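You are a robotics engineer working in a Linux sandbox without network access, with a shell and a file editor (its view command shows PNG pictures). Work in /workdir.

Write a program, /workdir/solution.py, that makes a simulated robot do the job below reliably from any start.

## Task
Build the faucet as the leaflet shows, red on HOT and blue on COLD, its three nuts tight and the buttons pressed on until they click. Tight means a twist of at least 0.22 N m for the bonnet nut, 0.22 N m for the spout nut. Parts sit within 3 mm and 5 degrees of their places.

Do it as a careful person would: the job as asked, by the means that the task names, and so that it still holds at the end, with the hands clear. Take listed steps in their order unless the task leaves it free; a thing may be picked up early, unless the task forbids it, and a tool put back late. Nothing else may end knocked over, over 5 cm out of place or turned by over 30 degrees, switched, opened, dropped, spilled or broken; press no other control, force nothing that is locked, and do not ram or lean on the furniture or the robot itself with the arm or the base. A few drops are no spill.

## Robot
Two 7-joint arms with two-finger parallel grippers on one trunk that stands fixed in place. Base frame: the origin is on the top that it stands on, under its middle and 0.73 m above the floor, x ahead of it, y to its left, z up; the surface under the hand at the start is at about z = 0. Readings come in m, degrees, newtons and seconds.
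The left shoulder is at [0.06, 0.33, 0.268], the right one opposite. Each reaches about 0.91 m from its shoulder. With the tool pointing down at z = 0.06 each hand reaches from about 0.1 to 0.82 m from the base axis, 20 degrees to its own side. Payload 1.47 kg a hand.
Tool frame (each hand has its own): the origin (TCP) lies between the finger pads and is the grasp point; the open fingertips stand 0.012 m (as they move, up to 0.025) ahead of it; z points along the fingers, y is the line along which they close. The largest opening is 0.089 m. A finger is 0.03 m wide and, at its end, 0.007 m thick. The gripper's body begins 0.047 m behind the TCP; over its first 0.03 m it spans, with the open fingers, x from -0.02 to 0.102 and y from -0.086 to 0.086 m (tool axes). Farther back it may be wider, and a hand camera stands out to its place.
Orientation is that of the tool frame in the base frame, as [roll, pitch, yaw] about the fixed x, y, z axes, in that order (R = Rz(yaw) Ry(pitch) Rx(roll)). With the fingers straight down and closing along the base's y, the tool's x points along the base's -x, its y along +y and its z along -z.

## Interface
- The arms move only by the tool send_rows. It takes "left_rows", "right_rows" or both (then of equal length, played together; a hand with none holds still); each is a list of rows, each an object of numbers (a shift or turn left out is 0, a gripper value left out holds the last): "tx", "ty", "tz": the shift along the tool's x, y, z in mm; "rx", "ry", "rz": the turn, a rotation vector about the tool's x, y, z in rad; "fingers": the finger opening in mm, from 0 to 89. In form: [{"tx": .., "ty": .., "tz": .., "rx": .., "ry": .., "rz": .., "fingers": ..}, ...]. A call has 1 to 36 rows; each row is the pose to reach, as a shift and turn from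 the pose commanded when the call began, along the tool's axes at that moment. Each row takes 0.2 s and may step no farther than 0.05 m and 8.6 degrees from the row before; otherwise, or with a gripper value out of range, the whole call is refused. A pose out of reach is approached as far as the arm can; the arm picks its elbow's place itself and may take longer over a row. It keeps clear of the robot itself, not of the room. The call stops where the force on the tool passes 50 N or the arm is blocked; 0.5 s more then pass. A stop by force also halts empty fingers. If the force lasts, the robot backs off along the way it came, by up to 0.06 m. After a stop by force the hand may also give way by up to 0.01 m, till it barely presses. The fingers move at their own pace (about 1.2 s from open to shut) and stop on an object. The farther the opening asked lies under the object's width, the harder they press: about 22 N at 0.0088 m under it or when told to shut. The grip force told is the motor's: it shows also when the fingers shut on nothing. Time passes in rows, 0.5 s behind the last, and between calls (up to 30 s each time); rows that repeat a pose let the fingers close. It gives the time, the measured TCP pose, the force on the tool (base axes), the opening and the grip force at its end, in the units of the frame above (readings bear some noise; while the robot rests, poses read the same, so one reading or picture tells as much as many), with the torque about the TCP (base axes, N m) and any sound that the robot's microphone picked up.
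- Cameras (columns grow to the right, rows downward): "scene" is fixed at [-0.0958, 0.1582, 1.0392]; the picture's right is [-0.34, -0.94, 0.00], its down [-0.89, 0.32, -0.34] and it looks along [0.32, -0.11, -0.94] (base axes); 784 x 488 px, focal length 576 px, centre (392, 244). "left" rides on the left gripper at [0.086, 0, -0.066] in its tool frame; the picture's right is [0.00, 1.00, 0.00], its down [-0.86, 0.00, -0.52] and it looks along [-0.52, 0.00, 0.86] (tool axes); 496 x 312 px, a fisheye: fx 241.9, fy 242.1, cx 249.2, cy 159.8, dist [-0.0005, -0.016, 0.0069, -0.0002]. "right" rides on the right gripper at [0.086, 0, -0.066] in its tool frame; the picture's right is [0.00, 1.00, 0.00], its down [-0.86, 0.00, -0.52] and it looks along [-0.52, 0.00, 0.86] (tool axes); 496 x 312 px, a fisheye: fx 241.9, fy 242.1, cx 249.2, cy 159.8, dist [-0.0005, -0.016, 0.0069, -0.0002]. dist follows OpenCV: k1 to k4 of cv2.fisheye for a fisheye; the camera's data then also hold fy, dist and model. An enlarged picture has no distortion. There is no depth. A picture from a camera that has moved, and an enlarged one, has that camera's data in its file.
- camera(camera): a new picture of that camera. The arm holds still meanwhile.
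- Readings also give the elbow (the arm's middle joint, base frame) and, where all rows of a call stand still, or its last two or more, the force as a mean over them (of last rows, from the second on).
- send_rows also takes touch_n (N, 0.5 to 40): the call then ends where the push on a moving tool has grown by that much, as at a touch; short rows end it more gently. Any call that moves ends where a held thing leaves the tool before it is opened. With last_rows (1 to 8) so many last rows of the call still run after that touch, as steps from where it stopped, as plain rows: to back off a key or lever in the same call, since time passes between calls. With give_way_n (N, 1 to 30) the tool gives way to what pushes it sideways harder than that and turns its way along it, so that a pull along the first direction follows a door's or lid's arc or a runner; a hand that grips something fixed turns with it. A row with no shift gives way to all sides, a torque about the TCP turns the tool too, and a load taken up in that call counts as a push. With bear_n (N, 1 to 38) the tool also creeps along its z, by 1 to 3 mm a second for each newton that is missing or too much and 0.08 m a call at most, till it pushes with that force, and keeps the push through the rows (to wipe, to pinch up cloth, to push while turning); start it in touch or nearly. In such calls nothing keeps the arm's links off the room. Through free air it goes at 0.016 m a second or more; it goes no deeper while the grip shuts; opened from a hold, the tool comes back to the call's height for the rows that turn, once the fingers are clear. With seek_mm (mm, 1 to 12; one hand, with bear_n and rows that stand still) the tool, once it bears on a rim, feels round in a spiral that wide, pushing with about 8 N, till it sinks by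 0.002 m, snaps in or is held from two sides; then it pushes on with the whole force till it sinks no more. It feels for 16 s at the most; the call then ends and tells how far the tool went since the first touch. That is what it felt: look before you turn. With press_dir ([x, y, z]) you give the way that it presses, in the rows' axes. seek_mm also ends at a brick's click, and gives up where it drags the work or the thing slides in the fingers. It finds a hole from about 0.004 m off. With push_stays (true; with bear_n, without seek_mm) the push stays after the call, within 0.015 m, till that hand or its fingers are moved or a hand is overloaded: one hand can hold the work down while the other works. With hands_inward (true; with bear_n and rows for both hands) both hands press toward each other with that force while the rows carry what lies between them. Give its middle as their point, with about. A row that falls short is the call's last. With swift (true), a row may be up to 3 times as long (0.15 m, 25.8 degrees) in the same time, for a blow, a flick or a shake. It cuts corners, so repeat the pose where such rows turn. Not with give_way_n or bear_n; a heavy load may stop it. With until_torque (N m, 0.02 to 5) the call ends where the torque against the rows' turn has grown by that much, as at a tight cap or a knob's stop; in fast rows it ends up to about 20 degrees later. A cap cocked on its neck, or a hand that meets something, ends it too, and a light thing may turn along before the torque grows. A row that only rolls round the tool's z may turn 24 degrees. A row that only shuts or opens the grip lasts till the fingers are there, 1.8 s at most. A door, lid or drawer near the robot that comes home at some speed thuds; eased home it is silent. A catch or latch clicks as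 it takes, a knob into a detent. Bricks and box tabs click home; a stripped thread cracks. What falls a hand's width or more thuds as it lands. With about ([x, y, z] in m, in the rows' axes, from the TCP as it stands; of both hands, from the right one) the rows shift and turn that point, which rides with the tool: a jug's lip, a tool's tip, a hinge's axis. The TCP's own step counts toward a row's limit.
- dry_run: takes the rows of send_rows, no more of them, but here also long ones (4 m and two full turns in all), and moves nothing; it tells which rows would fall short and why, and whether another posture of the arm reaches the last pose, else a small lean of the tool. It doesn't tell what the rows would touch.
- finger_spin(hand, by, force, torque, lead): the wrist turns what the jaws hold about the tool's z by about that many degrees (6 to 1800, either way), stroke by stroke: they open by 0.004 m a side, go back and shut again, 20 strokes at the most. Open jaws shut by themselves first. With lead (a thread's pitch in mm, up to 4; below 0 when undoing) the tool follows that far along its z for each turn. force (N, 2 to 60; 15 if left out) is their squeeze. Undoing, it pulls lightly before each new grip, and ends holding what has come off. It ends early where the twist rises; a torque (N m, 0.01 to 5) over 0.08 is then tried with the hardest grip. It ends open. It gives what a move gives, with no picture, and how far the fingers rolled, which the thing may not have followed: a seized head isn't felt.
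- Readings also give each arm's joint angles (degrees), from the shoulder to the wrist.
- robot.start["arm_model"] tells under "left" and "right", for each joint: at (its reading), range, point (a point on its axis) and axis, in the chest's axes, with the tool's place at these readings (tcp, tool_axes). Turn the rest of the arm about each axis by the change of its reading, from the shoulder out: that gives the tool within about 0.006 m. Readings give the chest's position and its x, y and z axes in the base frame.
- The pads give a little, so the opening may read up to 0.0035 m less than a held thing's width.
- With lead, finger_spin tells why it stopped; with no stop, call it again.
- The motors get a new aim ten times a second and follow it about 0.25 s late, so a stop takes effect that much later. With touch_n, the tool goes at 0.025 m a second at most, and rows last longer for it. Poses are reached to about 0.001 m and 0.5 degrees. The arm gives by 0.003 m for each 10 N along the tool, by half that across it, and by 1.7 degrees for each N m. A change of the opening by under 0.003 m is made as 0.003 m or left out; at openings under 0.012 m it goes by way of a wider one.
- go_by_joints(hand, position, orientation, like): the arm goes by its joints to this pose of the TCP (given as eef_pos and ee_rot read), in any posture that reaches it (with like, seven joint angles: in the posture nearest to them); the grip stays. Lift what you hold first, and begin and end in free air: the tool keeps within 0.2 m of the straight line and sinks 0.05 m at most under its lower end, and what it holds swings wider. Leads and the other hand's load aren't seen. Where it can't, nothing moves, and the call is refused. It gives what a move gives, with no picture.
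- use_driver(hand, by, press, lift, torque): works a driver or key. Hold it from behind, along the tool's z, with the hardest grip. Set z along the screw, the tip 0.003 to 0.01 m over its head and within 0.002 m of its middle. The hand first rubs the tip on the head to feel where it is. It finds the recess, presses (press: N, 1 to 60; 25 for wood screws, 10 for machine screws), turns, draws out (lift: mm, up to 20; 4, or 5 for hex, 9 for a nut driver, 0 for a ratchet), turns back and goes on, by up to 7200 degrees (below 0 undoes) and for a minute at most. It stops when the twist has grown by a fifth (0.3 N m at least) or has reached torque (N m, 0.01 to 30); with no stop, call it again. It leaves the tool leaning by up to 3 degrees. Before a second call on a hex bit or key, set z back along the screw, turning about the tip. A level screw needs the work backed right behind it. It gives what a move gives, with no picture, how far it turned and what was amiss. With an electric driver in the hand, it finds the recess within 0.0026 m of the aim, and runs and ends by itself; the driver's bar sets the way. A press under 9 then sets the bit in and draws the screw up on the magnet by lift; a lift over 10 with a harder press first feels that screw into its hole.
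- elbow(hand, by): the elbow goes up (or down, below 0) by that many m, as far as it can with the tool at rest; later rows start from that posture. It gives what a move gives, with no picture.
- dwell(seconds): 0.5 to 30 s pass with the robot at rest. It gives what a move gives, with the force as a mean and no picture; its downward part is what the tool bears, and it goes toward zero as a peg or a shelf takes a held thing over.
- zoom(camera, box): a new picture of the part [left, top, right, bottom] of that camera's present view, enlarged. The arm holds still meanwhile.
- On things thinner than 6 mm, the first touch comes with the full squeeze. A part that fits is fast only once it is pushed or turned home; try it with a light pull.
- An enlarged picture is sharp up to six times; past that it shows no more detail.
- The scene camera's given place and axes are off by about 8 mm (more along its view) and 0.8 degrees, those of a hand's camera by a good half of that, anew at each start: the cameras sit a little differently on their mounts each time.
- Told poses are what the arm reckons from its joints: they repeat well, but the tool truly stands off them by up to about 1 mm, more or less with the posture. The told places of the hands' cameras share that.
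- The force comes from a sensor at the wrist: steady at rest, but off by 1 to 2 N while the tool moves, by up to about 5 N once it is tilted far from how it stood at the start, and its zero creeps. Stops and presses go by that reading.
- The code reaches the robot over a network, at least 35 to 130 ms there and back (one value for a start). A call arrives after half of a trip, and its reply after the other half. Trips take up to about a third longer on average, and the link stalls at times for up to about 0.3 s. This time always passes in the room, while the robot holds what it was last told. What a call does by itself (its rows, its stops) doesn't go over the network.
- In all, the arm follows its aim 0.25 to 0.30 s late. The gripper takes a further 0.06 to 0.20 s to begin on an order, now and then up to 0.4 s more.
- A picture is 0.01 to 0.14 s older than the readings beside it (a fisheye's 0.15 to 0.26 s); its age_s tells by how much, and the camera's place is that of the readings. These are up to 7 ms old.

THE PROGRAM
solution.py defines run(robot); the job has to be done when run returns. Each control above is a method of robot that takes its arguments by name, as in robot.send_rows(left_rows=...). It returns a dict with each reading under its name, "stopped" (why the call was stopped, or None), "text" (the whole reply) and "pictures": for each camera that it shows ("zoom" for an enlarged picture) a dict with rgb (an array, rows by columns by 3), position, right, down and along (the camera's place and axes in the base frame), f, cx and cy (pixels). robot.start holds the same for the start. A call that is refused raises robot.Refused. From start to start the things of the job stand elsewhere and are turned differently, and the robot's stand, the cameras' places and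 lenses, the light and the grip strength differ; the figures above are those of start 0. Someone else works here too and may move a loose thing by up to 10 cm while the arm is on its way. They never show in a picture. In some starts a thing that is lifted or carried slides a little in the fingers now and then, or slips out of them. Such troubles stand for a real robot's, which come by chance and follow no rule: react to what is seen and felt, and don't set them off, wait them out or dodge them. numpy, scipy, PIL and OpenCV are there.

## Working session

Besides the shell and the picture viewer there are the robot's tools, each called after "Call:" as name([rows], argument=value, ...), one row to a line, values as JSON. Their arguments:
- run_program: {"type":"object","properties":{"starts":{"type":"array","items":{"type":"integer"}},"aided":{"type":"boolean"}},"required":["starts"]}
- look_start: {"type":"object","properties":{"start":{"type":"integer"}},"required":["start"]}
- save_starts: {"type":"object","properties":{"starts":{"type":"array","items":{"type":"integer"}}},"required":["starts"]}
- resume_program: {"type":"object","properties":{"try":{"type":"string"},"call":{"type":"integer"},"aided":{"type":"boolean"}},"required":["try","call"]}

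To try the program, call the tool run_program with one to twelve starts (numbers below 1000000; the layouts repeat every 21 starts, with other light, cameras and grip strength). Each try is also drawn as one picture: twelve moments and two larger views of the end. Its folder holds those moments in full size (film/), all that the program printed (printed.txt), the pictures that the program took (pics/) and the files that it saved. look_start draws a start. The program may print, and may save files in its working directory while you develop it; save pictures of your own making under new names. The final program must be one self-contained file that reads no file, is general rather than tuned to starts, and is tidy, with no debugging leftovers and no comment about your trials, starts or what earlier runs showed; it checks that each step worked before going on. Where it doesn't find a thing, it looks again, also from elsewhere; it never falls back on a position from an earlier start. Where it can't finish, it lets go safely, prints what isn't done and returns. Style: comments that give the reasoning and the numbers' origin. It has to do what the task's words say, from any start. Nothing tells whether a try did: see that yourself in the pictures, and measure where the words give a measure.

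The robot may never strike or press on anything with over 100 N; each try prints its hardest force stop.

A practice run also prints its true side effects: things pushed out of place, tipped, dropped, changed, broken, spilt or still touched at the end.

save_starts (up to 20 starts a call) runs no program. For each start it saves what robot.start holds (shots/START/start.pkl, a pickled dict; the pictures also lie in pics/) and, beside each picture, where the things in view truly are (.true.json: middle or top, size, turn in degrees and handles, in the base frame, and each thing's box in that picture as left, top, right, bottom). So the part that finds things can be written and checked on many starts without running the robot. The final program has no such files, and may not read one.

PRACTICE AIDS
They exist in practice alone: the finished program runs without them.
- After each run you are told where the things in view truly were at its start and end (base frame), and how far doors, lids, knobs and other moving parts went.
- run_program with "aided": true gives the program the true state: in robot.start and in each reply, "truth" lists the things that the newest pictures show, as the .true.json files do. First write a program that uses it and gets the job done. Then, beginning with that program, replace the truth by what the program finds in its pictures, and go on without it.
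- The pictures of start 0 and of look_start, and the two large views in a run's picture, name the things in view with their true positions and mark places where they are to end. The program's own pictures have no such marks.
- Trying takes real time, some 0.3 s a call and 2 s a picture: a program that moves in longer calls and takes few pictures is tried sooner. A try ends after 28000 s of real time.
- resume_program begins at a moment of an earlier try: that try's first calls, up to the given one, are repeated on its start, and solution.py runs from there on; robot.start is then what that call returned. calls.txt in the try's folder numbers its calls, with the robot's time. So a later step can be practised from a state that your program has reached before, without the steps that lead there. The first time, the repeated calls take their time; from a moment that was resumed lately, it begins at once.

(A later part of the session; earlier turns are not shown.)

```bash
cd /workdir && cat src/00_head.py src/10_vision.py
```

```text
"""Builds the two-handle faucet in the order of its leaflet.

Lengths are in mm and angles in degrees, unless a name or comment says otherwise.
"""
from collections import namedtuple
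from functools import lru_cache
from itertools import compress, islice, product

import cv2
import numpy as np
from scipy import ndimage
from scipy.linalg import block_diag
from scipy.optimize import least_squares
from scipy.spatial.transform import Rotation

UP = np.array([0.0, 0.0, 1.0])


class Trouble(Exception):
    """A step did not work out; the text says what was seen or felt."""


def unit(v):
    return v / np.linalg.norm(v, axis=-1, keepdims=True)


def wrap(angle, period=360.0):
    return (angle + period / 2) % period - period / 2


def heading(angle):
    a = np.radians(angle)
    return np.stack([np.cos(a), np.sin(a), 0 * a], -1)


def bearing(v):
    return np.degrees(np.arctan2(v[..., 1], v[..., 0]))


def flat(v):
    """Horizontal length of a vector."""
    return np.hypot(v[..., 0], v[..., 1])


def at_height(point, z):
    return np.array([point[0], point[1], z], float)


def turn(rotvec):
    return cv2.Rodrigues(np.array(rotvec, float))[0]


def yawed(angle):
    return turn(np.radians(angle) * UP)


def angle_between(a, b):
    return np.degrees(np.arccos(np.clip(a @ b, -1, 1)))


def frame_around(axis):
    """Columns: two directions across the axis, then the axis."""
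    first = unit(np.cross([0.0, 1.0, 0.0] if abs(axis[1]) < 0.9 else [1.0, 0.0, 0.0], axis))
    return np.column_stack([first, np.cross(axis, first), axis])


# ---------------------------------------------------------------- pictures and outline fits

WOOD = np.array([160.0, 125.0, 83.0])  # the table's usual colour, by which each camera is balanced


class View:
    """An enlarged (distortion-free) picture, corrected for its camera's mount and colour cast."""

    def __init__(self, picture, mount, gains):
        u, _, vt = np.linalg.svd([picture["right"], picture["down"], picture["along"]])
        self.told = u @ vt, 1000 * np.array(picture["position"])
        self.rgb = picture["rgb"]
        self.f = picture["f"]
        self.centre = np.array([picture["cx"], picture["cy"]]) - 0.5  # as an array index
        self.fields = {}
        self.correct(mount, gains)

    def correct(self, mount, gains):
        self.axes, self.eye = mounted(self.told, mount)
        self.gains = gains

    def project(self, points):
        q = (points - self.eye) @ self.axes.T
        return q[..., :2] / np.maximum(q[..., 2:], 1.0) * self.f + self.centre

    def ray(self, pixel):
        return unit(np.append((pixel - self.centre) / self.f, 1.0) @ self.axes)

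    def px_per_mm(self, point):
        return self.f / max((point - self.eye) @ self.axes[2], 1.0)

    def inside(self, pixels, border=2):
        size = np.array(self.rgb.shape[1::-1])
        return np.all((pixels >= border) & (pixels < size - 1 - border), axis=-1)

    def trace(self, points, tangents):
        """Pixels of outline points, and the outline's normal at each."""
        pixels = self.project(points)
        along = unit(self.project(points + 0.1 * tangents) - pixels + 1e-12)
        return pixels, np.stack([along[..., 1], -along[..., 0]], -1)

    def colours(self, points):
        pixels = self.project(points)
        return sample(self.rgb, pixels)[self.inside(pixels)] if len(points) else np.zeros((0, 3))

    def share(self, colour, points):
        """The share of the points that show this colour. The limits lie about halfway from the
        wood's colour to each paint's."""
        raw = self.colours(points)
        r, g, b = (raw * self.gains).T
        glare = raw[:, 0] > 240  # red saturates first, so that brass turns pale yellow
        grey = (g > 0.72 * r) & (g < 1.15 * r) & (b > 0.6 * r) & (b < 1.15 * g)
        match = {"red": (g < 0.6 * r) & (b > 0.45 * g) & (b < 1.3 * g), "blue": (b > r) & (g > 0.75 * r) & (b > g),
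                 "black": grey & (r < 85), "white": grey & (r > 100) & (b > 0.66 * r), "chrome": grey,
                 "brass": (b < np.where(glare, 0.85, 0.57) * g) & (g > 0.66 * r) & (g < 1.15 * r)}[colour]
        return match.sum() / max(len(points), 1)

    def fine_edges(self):
        if "fine" not in self.fields:
            gx, gy = gradients(self.rgb, 1.1)
            self.fields["fine"] = gx, gy, edge_field(gx, gy, 0.015)
        return self.fields["fine"]

    def coarse_edges(self, point, cell):
        """The edge field in cells of about that many mm at the point, and its scale."""
        scale = min(1.0, 2.0 ** (round(-2 * np.log2(cell * self.px_per_mm(point))) / 2))
        if scale not in self.fields:
            small = cv2.resize(self.rgb, None, fx=scale, fy=scale, interpolation=cv2.INTER_AREA)
            self.fields[scale] = edge_field(*gradients(small, 0.8), 0.04)
        return self.fields[scale], scale

    def busy(self, point, radius, cell):
        """Whether there are clear edges near the point, which bare wood does not have."""
        field, scale = self.coarse_edges(point, cell)
        half = int(radius * self.px_per_mm(point) * scale)
        left, top = np.maximum(self.project(point) * scale - half, 0).astype(int)
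        return np.sum(flat(field[top:top + 2 * half, left:left + 2 * half]) > 0.6) > 25

    def news(self, before):
        """The pixels that show something that an earlier view from about the same place did not."""
        size = self.rgb.shape[1::-1]
        corners = np.float32([[0, 0], [1, 0], [1, 1], [0, 1]]) * size
        rays = np.array([self.ray(corner) for corner in corners])
        on_table = self.eye - rays * self.eye[2] / rays[:, 2:]
        warp = cv2.getPerspectiveTransform(np.float32(before.project(on_table)), np.float32(corners))
        old = cv2.warpPerspective(before.rgb, warp, size, borderMode=cv2.BORDER_REPLICATE)
        new, old = (cv2.GaussianBlur(np.log(np.float32(rgb) + 20), (0, 0), 1.0) for rgb in (self.rgb, old))
        # The arms' shadows differ, but they are wide and soft, and dim all colours alike.
        shade = cv2.medianBlur(np.uint8(np.clip(128 + 100 * (new - old).mean(2), 0, 255)), 81)
        new -= (shade[..., None] - 128.0) / 100
        near = np.ones((7, 7))  # the two views may be 3 px apart
        differs = np.maximum(new - cv2.dilate(old, near), cv2.erode(old, near) - new).max(2) > 0.15
        # Where a thing was taken away, the picture differs too, but has no clear edges.
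        edges = flat(edge_field(*gradients(self.rgb, 1.0), 0.08)) > 0.3
        return np.uint8(differs) & cv2.dilate(np.uint8(edges), near)


def mounted(told, mount):
    """Camera axes and place; mount is a shift and a rotation vector in the camera's axes."""
    axes, eye = told
    return turn(mount[3:]).T @ axes, eye + mount[:3] @ axes


def sample(image, pixels):
    grid = np.float32(pixels).reshape(-1, pixels.shape[-2], 2)
    values = cv2.remap(image, grid, None, cv2.INTER_LINEAR, borderMode=cv2.BORDER_REPLICATE)
    return values.reshape(pixels.shape[:-1] + image.shape[2:])


def gradients(rgb, blur):
    """Gradients of log colour, so that an edge counts alike in shade and in glare."""
    image = cv2.GaussianBlur(np.log(np.float32(rgb) + 20), (0, 0), blur)
    return cv2.Sobel(image, -1, 1, 0) / 8, cv2.Sobel(image, -1, 0, 1) / 8


def edge_field(gx, gy, floor):
    """Cosine and sine of twice the edge direction, fading out below the floor's contrast.

    Summed along an outline this gives near 1 for true edges and near 0 for clutter, whichever
    side is brighter. That matters for chrome, whose look changes with every viewpoint."""
    xx, yy, xy = (gx * gx).sum(-1), (gy * gy).sum(-1), (gx * gy).sum(-1)
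    return np.stack([xx - yy, 2 * xy], -1) / (xx + yy + floor ** 2)[..., None]


def doubled(normals):
    x, y = normals[..., 0], normals[..., 1]
    return np.stack([x * x - y * y, 2 * x * y], -1)


def votes(normals):
    """What each point of an outline counts, 1 on average. All directions count about alike, so that
    a few long lines in the background do not pass for a part."""
    sectors = np.int32(bearing(normals) // 30) % 6
    weights = 1 / np.maximum(np.bincount(sectors)[sectors], len(normals) / 6)
    return weights / weights.mean()


class Shape:
    """A turned piece: its half section as (radius, height over the foot), and the corners of
    that section that show as sharp rims."""

    GRID = 10  # cells per mm of the section's raster
    SIGHT = np.r_[np.arange(0.5, 4, 0.3), np.arange(4, 70, 1.0)]  # steps along a line of sight

    def __init__(self, section, rims=()):
        section = np.array(section, float)
        self.radius, self.height = section.max(0)
        self.bottom = section[:, 1].min()
        cells = np.int32((section - [0, self.bottom]) * self.GRID)
        self.solid = np.zeros(cells.max(0)[::-1] + 1, np.uint8)
        cv2.fillPoly(self.solid, [cells], 1)
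        self.rims, self.tangents = np.zeros((2, 0, 3))
        for radius, z in section[list(rims)]:
            angles = np.linspace(0, 360, int(np.clip(5 * radius, 32, 80)), endpoint=False)
            self.rims = np.vstack([self.rims, radius * heading(angles) + z * UP])
            self.tangents = np.vstack([self.tangents, heading(angles + 90)])
        stretches = list(zip(section, np.roll(section, -1, 0)))
        # The section runs over the top outward, so a falling upright stretch is an outer wall.
        self.walls = [(a[0], b[1], a[1]) for a, b in stretches if a[0] == b[0] and a[1] - b[1] > 3.5]
        around = heading(np.arange(0, 360, 20.0))
        self.skin = np.vstack([radius * around + z * UP for a, b in stretches
                               if np.hypot(*(b - a)) > 2.5 for radius, z in [(a + b) / 2] if radius])

    def silhouettes(self, eye):
        """Points along the outer walls where the line of sight grazes them."""
        lines = [np.zeros((0, 3))]
        for radius, low, high in self.walls:
            if flat(eye) > 1.5 * radius:
                heights = np.linspace(low + 1, high - 1, int(np.clip((high - low) * 0.8, 3, 50)))
                for side in (-1, 1):
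                    angle = bearing(eye) + side * np.degrees(np.arccos(radius / flat(eye)))
                    lines.append((radius + 0.01) * heading(angle) + heights[:, None] * UP)
        return np.vstack(lines)

    def shows(self, points, eye):
        """Which points the piece itself does not hide from the eye."""
        sight = points[:, None] + self.SIGHT[:, None] * unit(eye - points)[:, None]
        cells = [(sight[..., 2] - self.bottom) * self.GRID, flat(sight) * self.GRID + 1.5]
        return ~ndimage.map_coordinates(self.solid, cells, order=0).any(1)


class Model:
    """A rigid thing: turned pieces, each as (shape, foot, axis), and straight edges (from, to).
    If it has an underside, those edges show from below instead."""

    def __init__(self, *pieces, edges=(), underside=()):
        def sampled(lines):
            return [(points, 0 * points + unit(b - a)) for a, b in np.array(lines, float).reshape(-1, 2, 3)
                    for points in [np.linspace(a, b, int(np.linalg.norm(b - a) / 2.5))]]

        self.pieces = [(shape, np.array(foot, float), frame_around(unit(np.array(axis, float))))
                       for shape, foot, axis in pieces]
        self.edges, self.underside = sampled(edges), sampled(underside or edges)

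    @classmethod
    def turned(cls, section, rims):
        return cls((Shape(section, rims), (0, 0, 0), UP))

    def hub(self):
        """Its first piece, which is round about its axis."""
        return Model((self.pieces[0][0], (0, 0, 0), UP))

    def in_sight(self, foot, frame, eye):
        for shape, place, axes in self.pieces:
            place, axes = foot + frame @ place, frame @ axes
            yield shape, place, axes, (eye - place) @ axes

    def outline(self, foot, frame, eye):
        """Points and tangents of the edges that show from the eye."""
        edges = self.edges if (eye - foot) @ frame[:, 2] > 0 else self.underside
        lines = [(foot + points @ frame.T, tangents @ frame.T) for points, tangents in edges]
        for shape, place, axes, own_eye in self.in_sight(foot, frame, eye):
            walls = shape.silhouettes(own_eye)
            points, tangents = np.vstack([shape.rims, walls]), np.vstack([shape.tangents, 0 * walls + UP])
            seen = shape.shows(points, own_eye)
            lines.append((place + points[seen] @ axes.T, tangents[seen] @ axes.T))
        return [np.vstack(column) for column in zip(*lines)]

    def surface(self, foot, frame, eye):
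        """Points on the faces that show from the eye."""
        return np.vstack([place + shape.skin[shape.shows(shape.skin, own_eye)] @ axes.T
                          for shape, place, axes, own_eye in self.in_sight(foot, frame, eye)])


# foot is a model's origin, and the columns of frame are its axes. A score near 1 means that the
# picture has an edge all along the outline; chance gives less than 0.3.
Fit = namedtuple("Fit", "score foot frame")
LEVEL = np.eye(3)
ON_ITS_PLANE, ANYWHERE = np.diag([20.0, 20.0, 0.3]), np.diag([20.0, 20.0, 20.0])


def by_score(fit):
    return fit.score


def best_shift(view, points, tangents, reach, cell):
    """The shift in pixels, up to reach mm, that lays an outline best on the edges, and its score."""
    middle = points.mean(0)
    field, scale = view.coarse_edges(middle, cell)
    pixels, normals = view.trace(points, tangents)
    span = int(min(reach * view.px_per_mm(middle) * scale, 300)) + 1
    near = view.inside(pixels, -span / scale)
    if not near.any():
        return np.zeros(2), 0.0
    cells = np.round((pixels[near] + 0.5) * scale - 0.5).astype(int)
    corner, size = cells.min(0), np.ptp(cells, axis=0) + 1
    kernel = np.zeros((size[1], size[0], 2), np.float32)
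    np.add.at(kernel, tuple((cells - corner).T[::-1]), (votes(normals)[:, None] * doubled(normals))[near])
    patch = cv2.warpAffine(field, np.column_stack([np.eye(2), span - corner]), (size + 2 * span).tolist())
    _, total, _, place = cv2.minMaxLoc(cv2.matchTemplate(patch, kernel, cv2.TM_CCORR))
    return (np.array(place) - span) / scale, total / len(points)


def shift_onto(view, points, tangents, reach, cell, slack=ON_ITS_PLANE, start=0.0):
    """best_shift as a move in space: of all moves that look the same, the one the slack favours."""
    middle = points.mean(0)
    shift, score = best_shift(view, points, tangents, reach, cell)
    ray, stiffness = view.ray(view.project(middle) + shift), np.linalg.inv(slack)
    along, offset = ray @ stiffness, (view.eye - middle + start) @ stiffness
    return view.eye - middle - ray * (offset @ along) / (along @ along), score


def nearest_edges(gx, gy, pixels, normals, window):
    """Offsets along the normals to the strongest nearby edges, and whether there are any."""
    offsets = np.arange(-window, window + 0.1, 0.5)
    line = pixels[:, None] + offsets[:, None] * normals[:, None]
    nx, ny = normals[:, None, :1], normals[:, None, 1:]
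    strength = np.linalg.norm(sample(gx, line) * nx + sample(gy, line) * ny, axis=-1)
    peak = np.zeros(strength.shape, bool)
    peak[:, 1:-1] = (strength[:, 1:-1] > strength[:, :-2]) & (strength[:, 1:-1] >= strength[:, 2:])
    merit = peak * np.minimum(strength, 0.05) * np.exp(-(offsets / window) ** 2)
    best = np.clip(merit.argmax(1), 1, len(offsets) - 2)
    before, top, after = (strength[np.arange(len(best)), best + k] for k in (-1, 0, 1))
    vertex = 0.25 * (before - after) / np.minimum(before - 2 * top + after, -1e-9)
    return offsets[best] + np.clip(vertex, -0.25, 0.25), merit.max(1) > 0.008


def fit_outline(views, model, foot, frame=LEVEL, reach=8.0, slack=ON_ITS_PLANE, turns=(), hidden=None):
    """Fits a model to one or two views, starting within reach of the given foot.

    The rows of slack are how far the foot may be off in three directions; turns are the axes about
    which the thing may be turned; hidden tells which points something else covers from an eye."""
    def visible(view):
        points, tangents = model.outline(foot, frame, view.eye)
        keep = view.inside(view.project(points), -10) & ~(hidden(points, view.eye) if hidden else np.False_)
        return points[keep], tangents[keep], len(points)

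    expected, freedom = foot, slack
    for view in views:
        start = foot
        for span in (reach, min(reach, 2.0)):
            points, tangents, _ = visible(view)
            if len(points) < 10:
                return Fit(0.0, foot, frame)
            foot = foot + shift_onto(view, points, tangents, span, 0.4, freedom, foot - start)[0]
        # One view leaves the distance open, and the next one settles it.
        freedom = frame_around(unit(points.mean(0) - view.eye)).T * [[0.5], [0.5], [20]]
    # Edge errors hang together along a rim, so each point counts as good to only 1.5 px.
    prior = 1.5 * block_diag(np.linalg.inv(slack).T, np.eye(len(turns)) / 20)
    for window in (2.5, 1.8, 1.2) * (reach > 5 and len(turns) > 1) + (0.7, 0.55, 0.4, 0.3, 0.25):
        middle, terms, scores = points.mean(0), [], []
        for view in views:
            points, tangents, whole = visible(view)
            if len(points) < 10:
                return Fit(0.0, foot, frame)
            pixels, normals = view.trace(points, tangents)
            width = np.clip(round(window * view.px_per_mm(middle)), 2, 20)
            gx, gy, field = view.fine_edges()
            offsets, found = nearest_edges(gx, gy, pixels, normals, width)
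            motions = list(np.eye(3)) + [np.radians(np.cross(axis, points - middle)) for axis in turns]
            slopes = [((view.project(points + 0.1 * m) - pixels) * normals).sum(1) * 10 for m in motions]
            terms.append([np.column_stack(slopes), offsets, found & view.inside(pixels), 0 * offsets + 0.35 * width])
            agreement = (sample(field, pixels) * doubled(normals)).sum(1) @ (votes(normals) * view.inside(pixels))
            # A few points at the picture's border can match by chance, so they count as half the outline.
            scores.append(agreement / max(len(points), whole / 2))
        jacobian, offsets, found, spread = map(np.concatenate, zip(*terms))
        pull = prior.T @ prior @ np.r_[expected - foot, np.zeros(len(turns))]
        step = np.zeros(len(prior))
        for _ in range(4):
            weight = found / (1 + ((offsets - jacobian @ step) / spread) ** 2)
            step = np.linalg.solve(jacobian.T * weight @ jacobian + prior.T @ prior,
                                   jacobian.T @ (weight * offsets) + pull)
        tip = turn(np.radians(step[3:] @ np.reshape(turns, (-1, 3))))
        foot, frame = middle + tip @ (foot - middle) + step[:3], tip @ frame
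    return Fit(float(np.mean(scores)), foot, frame)


def try_stances(view, model, stances, spot, reach, cell, hidden=None):
    """A model's best match around a spot in each stance: a frame, and the foot's place over the spot."""
    fits = []
    for frame, offset in stances:
        points, tangents = model.outline(spot + offset, frame, view.eye)
        seen = ~hidden(points, view.eye) if hidden else np.ones(len(points), bool)
        if seen.mean() > 0.25:
            move, score = shift_onto(view, points[seen], tangents[seen], reach, cell)
            fits.append(Fit(score * min(1, 2 * seen.mean()), spot + offset + move, frame))
    return fits


def scan(views, model, stances, spots, reach, cell=0.8):
    """The best match of any stance, for each spot and view."""
    matches = []
    frame, offset = stances[0]
    middles = spots + np.median(model.outline(offset, frame, 1000 * UP)[0][:, 2]) * UP
    for view in views:
        near = view.inside(view.project(middles), -reach * view.px_per_mm(middles[0]) / 2)
        matches += [(max(try_stances(view, model, stances, spot, reach, cell), key=by_score), view)
                    for spot, middle in zip(spots[near], middles[near]) if view.busy(middle, reach + 10, cell)]
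    return matches


def distinct(matches, apart, count):
    """The best matches that lie apart from one another."""
    kept = []
    for match in sorted(matches, key=lambda match: -match[0].score):
        if len(kept) < count and all(flat(match[0].foot - other[0].foot) > apart for other in kept):
            kept.append(match)
    return kept


def support(views, model, fit, reach, cell=0.8):
    """A fit's score over all the views, each of which may show but a part of the thing."""
    shares, scores = [], []
    for view in views:
        points, tangents = model.outline(fit.foot, fit.frame, view.eye)
        seen = view.inside(view.project(points))
        if seen.sum() > 25:
            shares.append(seen.mean())
            scores.append(best_shift(view, points[seen], tangents[seen], reach, cell)[1])
    return np.dot(shares, scores) / max(sum(shares), 1.0)


def climb(rate, fit, pivot, axes, step):
    """Turns a fit about a point and about axes of its own for as long as that rates better."""
    fit = fit._replace(score=rate(fit))
    point = fit.foot + fit.frame @ pivot
    while step > 2:
        frames = [fit.frame @ turn(np.radians(angle) * axis) for axis in axes for angle in (-step, step)]
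        best = max((Fit(rate(Fit(0, foot, frame)), foot, frame) for frame in frames for foot in [point - frame @ pivot]),
                   key=by_score)
        fit, step = (best, step) if best.score > fit.score + 0.003 else (fit, step / 2)
    return fit


def grid(xs, ys, spacing):
    """Spots on the table that cover those ranges."""
    x, y = np.meshgrid(*[np.arange(low, high + spacing / 2, spacing) for low, high in (xs, ys)])
    return np.column_stack([x.ravel(), y.ravel(), 0 * x.ravel()])
```

```bash
cd /workdir && cat src/20_kit.py src/30_room.py src/35_holds.py
```

```text
# ---------------------------------------------------------------- the kit

# All sections were measured by fitting circles to enlarged pictures from several sides. The posts'
# heights count from their tops.
SIDE_POST = Shape([(10.25, -20), (10.25, -1.45), (11.55, 0), (13.75, 0), (15, -1.4), (15, -20)], (1, 2, 3, 4))
CENTRE_POST = Shape([(6.72, -20), (6.72, -1.65), (8.2, 0), (12.5, 0), (14.05, -1.8), (14.05, -20)], (1, 2, 3, 4))
POST_SPACING = 102.0
POST_TOP = {1: 109.2, 0: 125.0, -1: 109.2}  # left, centre and right
POST = {side: Model((SIDE_POST if side else CENTRE_POST, (0, 0, 0), UP)) for side in POST_TOP}
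BODY = Model(*[(SIDE_POST if side else CENTRE_POST, (0, side * POST_SPACING, top - POST_TOP[0]), UP)
               for side, top in POST_TOP.items()])


def rectangle(x, y, z, corner=0):
    """Its four sides, each stopping short of a rounded corner."""
    return [((corner - x, side * y, z), (x - corner, side * y, z)) for side in (-1, 1)] \
        + [((side * x, corner - y, z), (side * x, y - corner, z)) for side in (-1, 1)]


PLATE_HOLE, PLATE_END_HOLE = (Shape([(r + 1.2, 10.2), (r, 11.4), (r, 13.2), (r + 0.8, 14), (26, 14), (25, 10.2)], range(4))
                              for r in (14.6, 15.5))
PLATE = Model((PLATE_HOLE, (0, 0, 0), UP), *[(PLATE_END_HOLE, (x, 0, 0), UP) for x in (-POST_SPACING, POST_SPACING)],
              edges=rectangle(129, 27, 13, 13), underside=rectangle(128.5, 26.5, 0.5, 13) + rectangle(121, 18.8, 0))

SPOUT_HUB = Shape([(15.9, 0), (14.5, 1.4), (14.5, 30.2), (15.2, 31), (18.6, 31), (19.4, 29.8), (19.4, 0)], range(7))
SPOUT_ROOT, SPOUT_RISE = 6.3, 0.437  # its tube points at a spot that far up the hub's axis, and has this slope
NOZZLE = Shape([(0, 14), (11.5, 14), (11.5, 0), (0, 0)], (1, 2))
# The tube is 9 in radius, but mirrors the table from 6.5 outward, where its clearest edges are.
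SPOUT = Model((SPOUT_HUB, (0, 0, 0), UP), (NOZZLE, (174.5, 0, 42), UP),
              *[(Shape([(0, 160), (r, 160), (r, 28), (0, 28)]), (0, 0, SPOUT_ROOT), (1, 0, SPOUT_RISE)) for r in (6.5, 9)])

HANDLE_HUB = Shape([(6.2, 0), (4.6, 1.5), (4.6, 15.4), (4.9, 16), (9.3, 16), (10.5, 14.4), (10.5, 1), (9.8, 0)],
                   (0, 1, 3, 4, 5, 7))
HANDLE_ARM = Shape([(0, 28), (3.3, 28), (4.8, 26.5), (4.8, 22.5), (3.6, 20), (3.6, 12), (0, 12)], (1,))
HANDLE = Model((HANDLE_HUB, (0, 0, 0), UP), *[(HANDLE_ARM, (0, 0, 9), heading(a)) for a in (0.0, 90.0, 180.0, 270.0)])

DIVERTER = Model.turned([(0, 34), (5.2, 34), (6.2, 32.9), (6.2, 27.3), (6.2, 26.1), (6.2, 7.2), (6.2, 6), (6.2, 1.6),
                         (4.6, 0), (0, 0)], range(1, 9))
SEAL = Model.turned([(4.9, 0), (4.4, 0.7), (4.4, 13.3), (4.9, 14), (8.4, 14), (9.5, 12.6), (9.5, 1.4), (8.4, 0)],
                    (0, 3, 4, 5, 6, 7))
RING = Model.turned([(15.3, 0), (14.3, 1), (14.3, 7), (15.3, 8), (19.35, 8), (20, 7.3), (20, 0.7), (19.35, 0)], range(8))
CARTRIDGE = Model.turned([(0, 64), (3.2, 64), (4.3, 62.5), (4.3, 31), (6.6, 31), (7.5, 30), (7.5, 25.5), (12.3, 25.5),
                          (13, 24.7), (13, 22), (9.7, 22), (9.7, 1.6), (8.1, 0), (0, 0)], (1, 4, 5, 7, 8, 9, 11, 12))
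BONNET_NUT = Model.turned([(16.5, 0), (15.2, 1.3), (15.2, 13), (8.1, 13), (8.1, 17), (18.4, 17), (19, 16), (19, 0)],
                          (0, 1, 3, 4, 6, 7))
SHROUD = Model.turned([(21.8, 0), (20.3, 1.5), (20.3, 46), (5.2, 46), (5.2, 50), (14, 48.6), (22.3, 45.8), (24, 43),
                       (24, 0)], (0, 1, 4, 6, 8))
SPOUT_NUT = Model.turned([(15.7, 0), (14.3, 1.4), (14.3, 16), (0, 16), (0, 22), (10, 21.5), (16.9, 20.3), (18.3, 18.4),
                          (18.3, 0)], (0, 1, 6, 7, 8))
BUTTON = Model.turned([(5.8, 0), (4.6, 1.2), (4.6, 8), (0, 8), (0, 12), (7, 12), (8.5, 9.8), (8.5, 0)], (0, 1, 5, 6, 7))

# The leaflet stands behind the faucet and leans back by 28 degrees.
LEAFLET_WIDTH, LEAFLET_TOP = 430.0, 270.0
LEAFLET_RISE = np.array([np.tan(np.radians(28)), 0.0, 1.0])  # per mm of height


def leaflet_model(ends, sides, height):
    """The leaflet's foot line between two values of y, and its rising edges at those of sides."""
    return Model(edges=[[(0, y, 0) for y in ends]] + [[(0, y, 0), (0, y, 0) + height * LEAFLET_RISE] for y in sides])


# hull: upright cylinders (x, z, radius, height) that contain the part
# period: the turn after which it looks the same, or 0 if it is round
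# tips: how far over its foot the fingertips stay, clear of what it goes into
# share: how much of its length a hand covers that passes it on to the other hand
# widths: between the jaws, at its top and at its foot
# entry, stop, seat: the foot's height where it meets what it goes on, where the hand can lower it
#     no further, and where it ends up; all found by touch
Kind = namedtuple("Kind", "model colour hull period tips share widths entry stop seat")
KINDS = {
    "plate": Kind(PLATE, "chrome", [(x, 0, 28, 14) for x in np.linspace(-104, 104, 9)], 180,
                  5, 6, (54, 54), 125, 63, 63),
    "diverter": Kind(DIVERTER, "white", [(0, 0, 6.5, 34)], 0, 22, 14, (12.4, 12.4), 125, 103, 99),
    "seal": Kind(SEAL, "black", [(0, 0, 9.5, 14)], 0, 7, 6, (19, 19), 109.2, 102.2, 73),
    "ring": Kind(RING, "white", [(0, 0, 20, 8)], 0, 1.5, 6.5, (40, 40), 133, 77, 77),
    "cartridge": Kind(CARTRIDGE, None, [(0, 0, 9.7, 22), (0, 22, 13, 4), (0, 26, 4, 38)], 0,
                      38, 19, (8.5, 19.4), 109.2, 87, 87),
    "bonnet nut": Kind(BONNET_NUT, "brass", [(0, 0, 19.5, 17)], 0, 3, 13, (38.5, 38.5), 151, 108, 101.3),
    "spout": Kind(SPOUT, "chrome", [(0, 0, 19.5, 31), (174.5, 42, 12, 41)]
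                  + [(x, SPOUT_RISE * x - 4, 10, 21) for x in range(28, 160, 12)], 360, 29, 0, (18, 18), 133, 85, 85),
    "shroud": Kind(SHROUD, "chrome", [(0, 0, 24, 50)], 0, 20, 26, (48, 48), 151, 77, 77),
    "spout nut": Kind(SPOUT_NUT, "chrome", [(0, 0, 19, 22)], 0, 8, 14, (37.5, 37.5), 133, 124, 117),
    "handle": Kind(HANDLE, "chrome", [(0, 0, 28, 16)], 90, 2.5, 13, (42, 42), 151, 127, 127),
    "button": Kind(BUTTON, None, [(0, 0, 8.5, 12)], 0, 3, 5, (17, 17), 151, 143.5, 143.5),
}
TOP, FOOT = 0, 1  # the ends of a part


class Part:
    def __init__(self, kind_name, post="centre"):
        self.kind_name, self.kind, self.post = kind_name, KINDS[kind_name], post
        self.name = kind_name if post == "centre" else post + " " + kind_name
        self.colour = self.kind.colour or {"hot": "red", "cold": "blue"}[post]
        self.reversible = kind_name in ("seal", "ring")  # their two ends are alike
        self.radius = max(radius for _, _, radius, _ in self.kind.hull)
        self.height = max(z + height for x, z, _, height in self.kind.hull if abs(x) < 1)
        around = heading(np.arange(0, 360, 30.0))
        self.hull = np.vstack([[x, 0, z + rise] + radius * around  # points in its own axes
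                               for x, z, radius, height in self.kind.hull for rise in (0, height)])
        self.centre = (self.hull.min(0) + self.hull.max(0)) / 2
        self.extent = np.linalg.norm(self.hull - self.centre, axis=1).max()
        self.cell = np.clip(self.extent / 45, 0.7, 1.5)  # of the edge field in which it is searched for
        self.foot = None  # the middle of its underside; None while it is held or missing
        self.frame = LEVEL
        self.last_place = None
        self.failed_yaws = []  # of the grasps that did not get it
        self.found_at = []
        self.on_post = self.done = False

    def lose(self, near):
        self.foot, self.last_place, self.on_post = None, near, False

    @property
    def axis(self):
        return self.frame[:, 2]

    @property
    def middle(self):
        return self.foot + self.frame @ self.centre

    @property
    def yaw(self):
        return bearing(self.frame[:, 0])

    @property
    def top(self):
        return max(top for _, _, top, *_ in self.prisms())

    def outline(self):
        return self.foot + self.hull @ self.frame.T

    def stance(self, frame):
        """The frame, and the foot's place when the part rests like that with its middle over a spot."""
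        return frame, at_height(-frame @ self.centre, -(self.hull @ frame[2]).min())

    def stances(self):
        """The ways in which it may come to rest after a fall, so finely that its outline is within
        2.5 mm of one. The spout tips onto its nozzle by up to 14 degrees, or lies on its side;
        a cartridge mostly lies on its foot and flange, at 81 degrees."""
        tips = {"plate": [(0, 0), (180, 0)],
                "spout": [(0, 0), (0, 7), (0, 14), (96, 0), (-96, 0), (45, 15), (-45, 15), (150, -20), (-150, -20)],
                "handle": [(0, 0), (20, 0), (14, 14), (160, 0), (113, 113), (180, 0)],
                "cartridge": [(tilt, 0) for tilt in (0, 15, 32, 48, 65, 81, 95, 110, 125)]}
        stances = []
        for tip in tips.get(self.kind_name, [(tilt, 0) for tilt in range(0, 91 if self.reversible else 181, 15)]):
            tipped = turn(np.radians([*tip, 0]))
            sweep = self.extent * (1 if self.kind.period else flat(tipped[:, 2]))
            period = 360 if flat(tipped[:, 2]) > 0.1 else self.kind.period
            stances += [self.stance(yawed(yaw) @ tipped)
                        for yaw in np.linspace(0, period, int(np.radians(period) * sweep / 5) + 1, endpoint=False)]
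        return stances

    def prisms(self):
        prisms = []
        for x, z, radius, height in self.kind.hull:
            middle = self.foot + self.frame @ [x, 0, z + height / 2]
            half = height / 2 * abs(self.axis[2]) + radius * flat(self.axis)
            prisms.append(prism(middle, middle[2] + half, radius, bearing(self.axis), height * flat(self.axis),
                                bottom=middle[2] - half))
        return prisms


def parts_in_order():
    """The leaflet's steps 2 to 8; the body of step 1 already stands on its stand."""
    def pair(kind_name):
        return [Part(kind_name, "hot"), Part(kind_name, "cold")]

    return [Part("plate"), Part("diverter"), *pair("seal"), *pair("cartridge"), Part("ring"), *pair("bonnet nut"),
            Part("spout"), *pair("shroud"), Part("spout nut"), *pair("handle"), *pair("button")]


# ---------------------------------------------------------------- the hand and the room around it

DOWNWARD = np.diag([1.0, -1.0, -1.0])


class Pose(namedtuple("Pose", "tcp yaw lean roll", defaults=(0.0, 0.0))):
    """A tool pose, counted from straight down: yaw is the bearing of the camera's side, lean
    raises that side and roll tips the line of the jaws."""

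    @classmethod
    def of(cls, tcp, axes):
        _, _, z, w = Rotation.from_matrix(DOWNWARD @ axes).as_quat()
        yaw = wrap(-2 * np.degrees(np.arctan2(z, w)))
        roll, lean, _ = Rotation.from_matrix(DOWNWARD @ yawed(-yaw) @ axes).as_rotvec(degrees=True)
        return cls(tcp, yaw, lean, roll)

    @property
    def axes(self):
        return yawed(self.yaw) @ DOWNWARD @ turn(np.radians([self.roll, self.lean, 0]))

    def moved(self, shift):
        return self._replace(tcp=self.tcp + shift)

    def at_height(self, z):
        return self._replace(tcp=at_height(self.tcp, z))

    def back(self, distance):
        return self.moved(-distance * self.axes[:, 2])

    def hand(self, gap):
        return self.tcp + hand_points(gap) @ self.axes.T


CAMERA_PLACE = np.array([86.0, 0.0, -66.0])
CAMERA_AXES = np.array([[0, 1, 0], [-0.8567, 0, -0.5158], [-0.5158, 0, 0.8567]])


def fingertip(gap):
    """How far the tips stand ahead of the TCP: they swing on 55 mm links, from 12 mm when open."""
    return np.sqrt(55.0 ** 2 - (gap / 2 - 8.9) ** 2) - 30.0


def box_points(xs, ys, zs, spacing):
    """Points on the twelve edges of a box."""
    ticks = [np.linspace(a, b, int(abs(b - a) / spacing) + 2) for a, b in (xs, ys, zs)]
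    grid = np.stack(np.meshgrid(*ticks), -1).reshape(-1, 3)
    ends = sum(np.isclose(grid[:, k], t[0]) * 1 + np.isclose(grid[:, k], t[-1]) for k, t in enumerate(ticks))
    return grid[ends >= 2]


def hand_boxes(gap):
    """The gripper as boxes (ranges of x, y and z in tool axes), measured in side views of it."""
    tip, half = fingertip(gap), gap / 2
    finger = np.array([[(-width, width), (half + inner, min(half + outer, 87)), (tip - far, tip - near)]
                       for width, inner, outer, near, far in ((15, 0, 7, 0, 10), (15, 0, 13, 11, 40), (14, 0, 20, 42, 47),
                                                              (14, 0, 28, 52, 58), (8, 33, 52, 59, 85))])
    palm, drive, camera = [(-27, 27), (-50, 50), (-100, -45)], [(-57, -35), (-20, 20), (-125, -80)], \
        [(72, 107), (-18, 18), (-105, -60)]
    return np.vstack([finger, finger * [[1], [-1], [1]], [palm, drive, camera]])


@lru_cache(maxsize=200)
def hand_points(gap):
    """The outline of the gripper and of the wrist behind it, in tool axes."""
    wrist = [radius * heading(np.arange(0, 360, 20.0)) - depth * UP
             for radius, depth in ((42, 150), (52, 170), (48, 220), (48, 290))]
    return np.vstack([box_points(*box, 9 if box[2].max() > -45 else 18) for box in hand_boxes(gap)] + wrist)


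def hand_distances(points, gap):
    """How far points in tool axes lie from the gripper; below zero they are inside it."""
    boxes = hand_boxes(gap)
    beyond = abs(points[..., None, :] - boxes.mean(2)) - np.ptp(boxes, axis=2) / 2
    return (np.linalg.norm(np.maximum(beyond, 0), axis=-1) + np.minimum(beyond.max(-1), 0)).min(-1)


def prism(centre, top, radius=0.0, yaw=0.0, length=0.0, width=0.0, bottom=-np.inf):
    """An upright obstacle: a box in plan, rounded off by the radius."""
    return [centre[0], centre[1], top, bottom, radius, *heading(yaw)[:2], length / 2, width / 2]


def plan_distances(points, prisms):
    x, y, _, _, radius, cos, sin, along, across = np.reshape(prisms, (-1, 9)).T
    dx, dy = points[..., :1] - x, points[..., 1:2] - y
    u, v = abs(dx * cos + dy * sin) - along, abs(dy * cos - dx * sin) - across
    return np.hypot(np.maximum(u, 0), np.maximum(v, 0)) + np.minimum(np.maximum(u, v), 0) - radius


def tops(prisms):
    return np.reshape(prisms, (-1, 9))[:, 2]


def bottoms(prisms):
    return np.reshape(prisms, (-1, 9))[:, 3]


def distances(points, prisms):
    """Each point's distance from the nearest prism; below zero it is inside one."""
    z = points[..., 2:]
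    return np.maximum(plan_distances(points, prisms), np.maximum(z - tops(prisms), bottoms(prisms) - z)).min(-1, initial=1000)


def clearance(points, prisms):
    return distances(points, prisms).min()


def roofed(points, prisms):
    """Whether anything is in the way above the points."""
    return np.any((plan_distances(points, prisms) < 2) & (points[..., 2:] < bottoms(prisms)))


def nearby(point, prisms, reach):
    return list(compress(prisms, plan_distances(point, prisms) < reach))


def rise_needed(points, prisms, margin):
    """How far the points must go up to pass over the prisms."""
    over = plan_distances(points, prisms) < margin
    return np.where(over, tops(prisms) + margin - points[..., 2:], -np.inf).max()


# ---------------------------------------------------------------- ways to hold a part

MOST_LEAN = 41  # of a hand on the table or at a post, before its knuckles come down on what lies there


class Hold(namedtuple("Hold", "part foot frame width end spare")):
    """A part's pose in tool axes, the end that the jaws cover (None if the hold only serves to move
    the part), and how far the fingers could draw back and still hold it."""

    @classmethod
    def at(cls, part, axes, point, pad, width, end, spare):
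        """From the tool's axes and a point, both in the part's own axes, and that point's place on
        the pads: (aside, back from the tips)."""
        return cls(part, [pad[0], 0, fingertip(width) - pad[1]] - point @ axes, axes.T, width, end, spare)

    @property
    def pitch(self):
        """The angle between the fingers and the part's axis, at the end that they cover."""
        return angle_between(self.frame[:, 2], UP if self.end == FOOT else -UP)

    @property
    def ready(self):
        """Whether the hand can fit the part as it holds it."""
        return self.end == TOP and self.pitch < MOST_LEAN

    def tool(self, foot, frame):
        """The tool's pose with the part in that pose."""
        axes = frame @ self.frame.T
        return Pose.of(foot - axes @ self.foot, axes)

    def hull(self):
        return self.foot + self.part.hull @ self.frame.T

    def approach(self, pose):
        """Back from the tool's pose on the part, until the tips are 8 mm short of it."""
        points = self.hull()
        return pose.back(fingertip(self.width) + 8 - points[abs(points[:, 0]) < 30, 2].min())


def grip_angles(part):
    """Bearings of the camera's side around the part's axis at which the jaws find it square."""
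    return {"plate": (0, 180), "handle": range(0, 360, 45)}.get(part.kind_name, range(0, 360, 15))


def end_hold(part, end, angle, pitch, cover=None):
    """A hold on one end: along the axis at pitch 0, and from the side at 90. The camera then is at
    that end too, out of the other hand's way."""
    kind, sideways = part.kind, abs(pitch) > MOST_LEAN
    width = 56 if part.kind_name == "handle" and angle % 90 == 0 else kind.widths[end]  # on two knobs, not four
    cover = cover or (kind.share if sideways or end == FOOT else part.height - kind.tips)
    if sideways:  # the fingers' edge crosses the axis, and their tips go 10 mm past it
        cover -= 15 * abs(np.cos(np.radians(pitch)))
        pad, spare = (-15, 10), 7.5 if cover > 3.5 else -1
    else:  # a leaning hand takes the part near the low corner of its pads, which reaches deepest
        cover -= 5 * abs(np.sin(np.radians(pitch)))
        pad, spare = (np.clip(-pitch / 2, -8, 8), 0), cover - 3.5
    axes = (DOWNWARD if end == FOOT else LEVEL) @ Pose(None, angle, pitch).axes
    return Hold.at(part, axes, (cover if end == FOOT else part.height - cover) * UP, pad, width, end, spare)


def tube_hold(part, distance, roll, pitch):
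    """The spout swivels in the pads unless they are on its tube within 21 mm of its balance point,
    91 mm from the hub. For fitting, the hand comes from above with its camera over the hub."""
    along = unit(np.array([1.0, 0.0, SPOUT_RISE]))
    axes = turn(np.radians(roll) * along) @ Pose(None, 0, pitch + 24).axes if roll else Pose(None, 180, pitch).axes
    point = np.array([distance, 0, SPOUT_ROOT + SPOUT_RISE * distance])
    return Hold.at(part, axes, point, (0, 12), 18, FOOT if roll else TOP, 8)


def table_holds(part):
    """The holds that a hand from above may get on a part as it lies."""
    leans, down = range(-40, 41, 8), -UP @ part.frame
    if part.kind_name == "spout":  # from the side, the hand leaves room for the other one
        holds = [tube_hold(part, 109 if roll else CAMERA_PLACE[0], roll, lean)
                 for roll in (0, -105, -90, 90, 105) for lean in leans]
    else:
        holds = []
        for end, angle in product((TOP, FOOT), grip_angles(part)):
            x, y, z = end_hold(part, end, angle, 0).frame @ down
            plumb = np.degrees(np.arctan2(x, z)) * (z < 0.99)  # the pitch at which the hand is most upright
            holds += [end_hold(part, end, angle, plumb + lean) for lean in leans if -MOST_LEAN < plumb + lean < 100]
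    return [hold for hold in holds
            if abs(hold.frame[1] @ down) < 0.45 and angle_between(hold.frame[2], down) < MOST_LEAN]


def makeshift_holds(part):
    """Holds that just get a part out of a tight spot, with the pads' very corner if need be: across
    it, or end to end if it lies. Each is given by the jaws' bearing, a point and the width there."""
    if part.kind_name in ("plate", "spout"):
        return []
    level, top = at_height(part.axis, 0), (part.height - 3) * UP
    widest = part.kind.widths[FOOT]
    if flat(level) < 0.2:
        end = TOP if part.axis[2] > 0 else FOOT
        grips = [(part.yaw + angle, 3 * UP if end == FOOT else top, end_hold(part, end, angle, 0).width)
                 for angle in grip_angles(part)]
    else:
        grips = [(bearing(level) + side, z * UP, width) for side in (90, -90)
                 for z, width in ((5, widest), (min(part.height / 2, 17), widest), (top[2] - 2, part.kind.widths[TOP]))]
        if flat(level) > 0.97:
            grips += [(bearing(level) + side, part.centre, part.height) for side in (0, 180)]
    holds = []
    for (jaws, point, width), lean in product(grips, range(-64, 65, 16)):
        axes = part.frame.T @ Pose(None, jaws + 90, lean).axes
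        holds += [Hold.at(part, axes, point, (aside, 10), width, None, 7.5) for aside in (-11, 11) if aside * lean <= 0]
    return holds


def next_holds(hold):
    """The holds with which the other hand can take a part over: on its free end, and with the jaws
    crossed, so that each pair squares what the other cannot."""
    part = hold.part
    if part.kind_name == "spout":
        return [tube_hold(part, 72, 0, lean) for lean in (-16, -24)]
    jaws = bearing(hold.frame[1] * [1, 1 if hold.end == FOOT else -1, 1])
    angles = grip_angles(part) if part.kind_name == "plate" else (round(jaws), round(jaws) + 180)
    return [end_hold(part, TOP if hold.end == FOOT else FOOT, angle, 0) for angle in angles]
```

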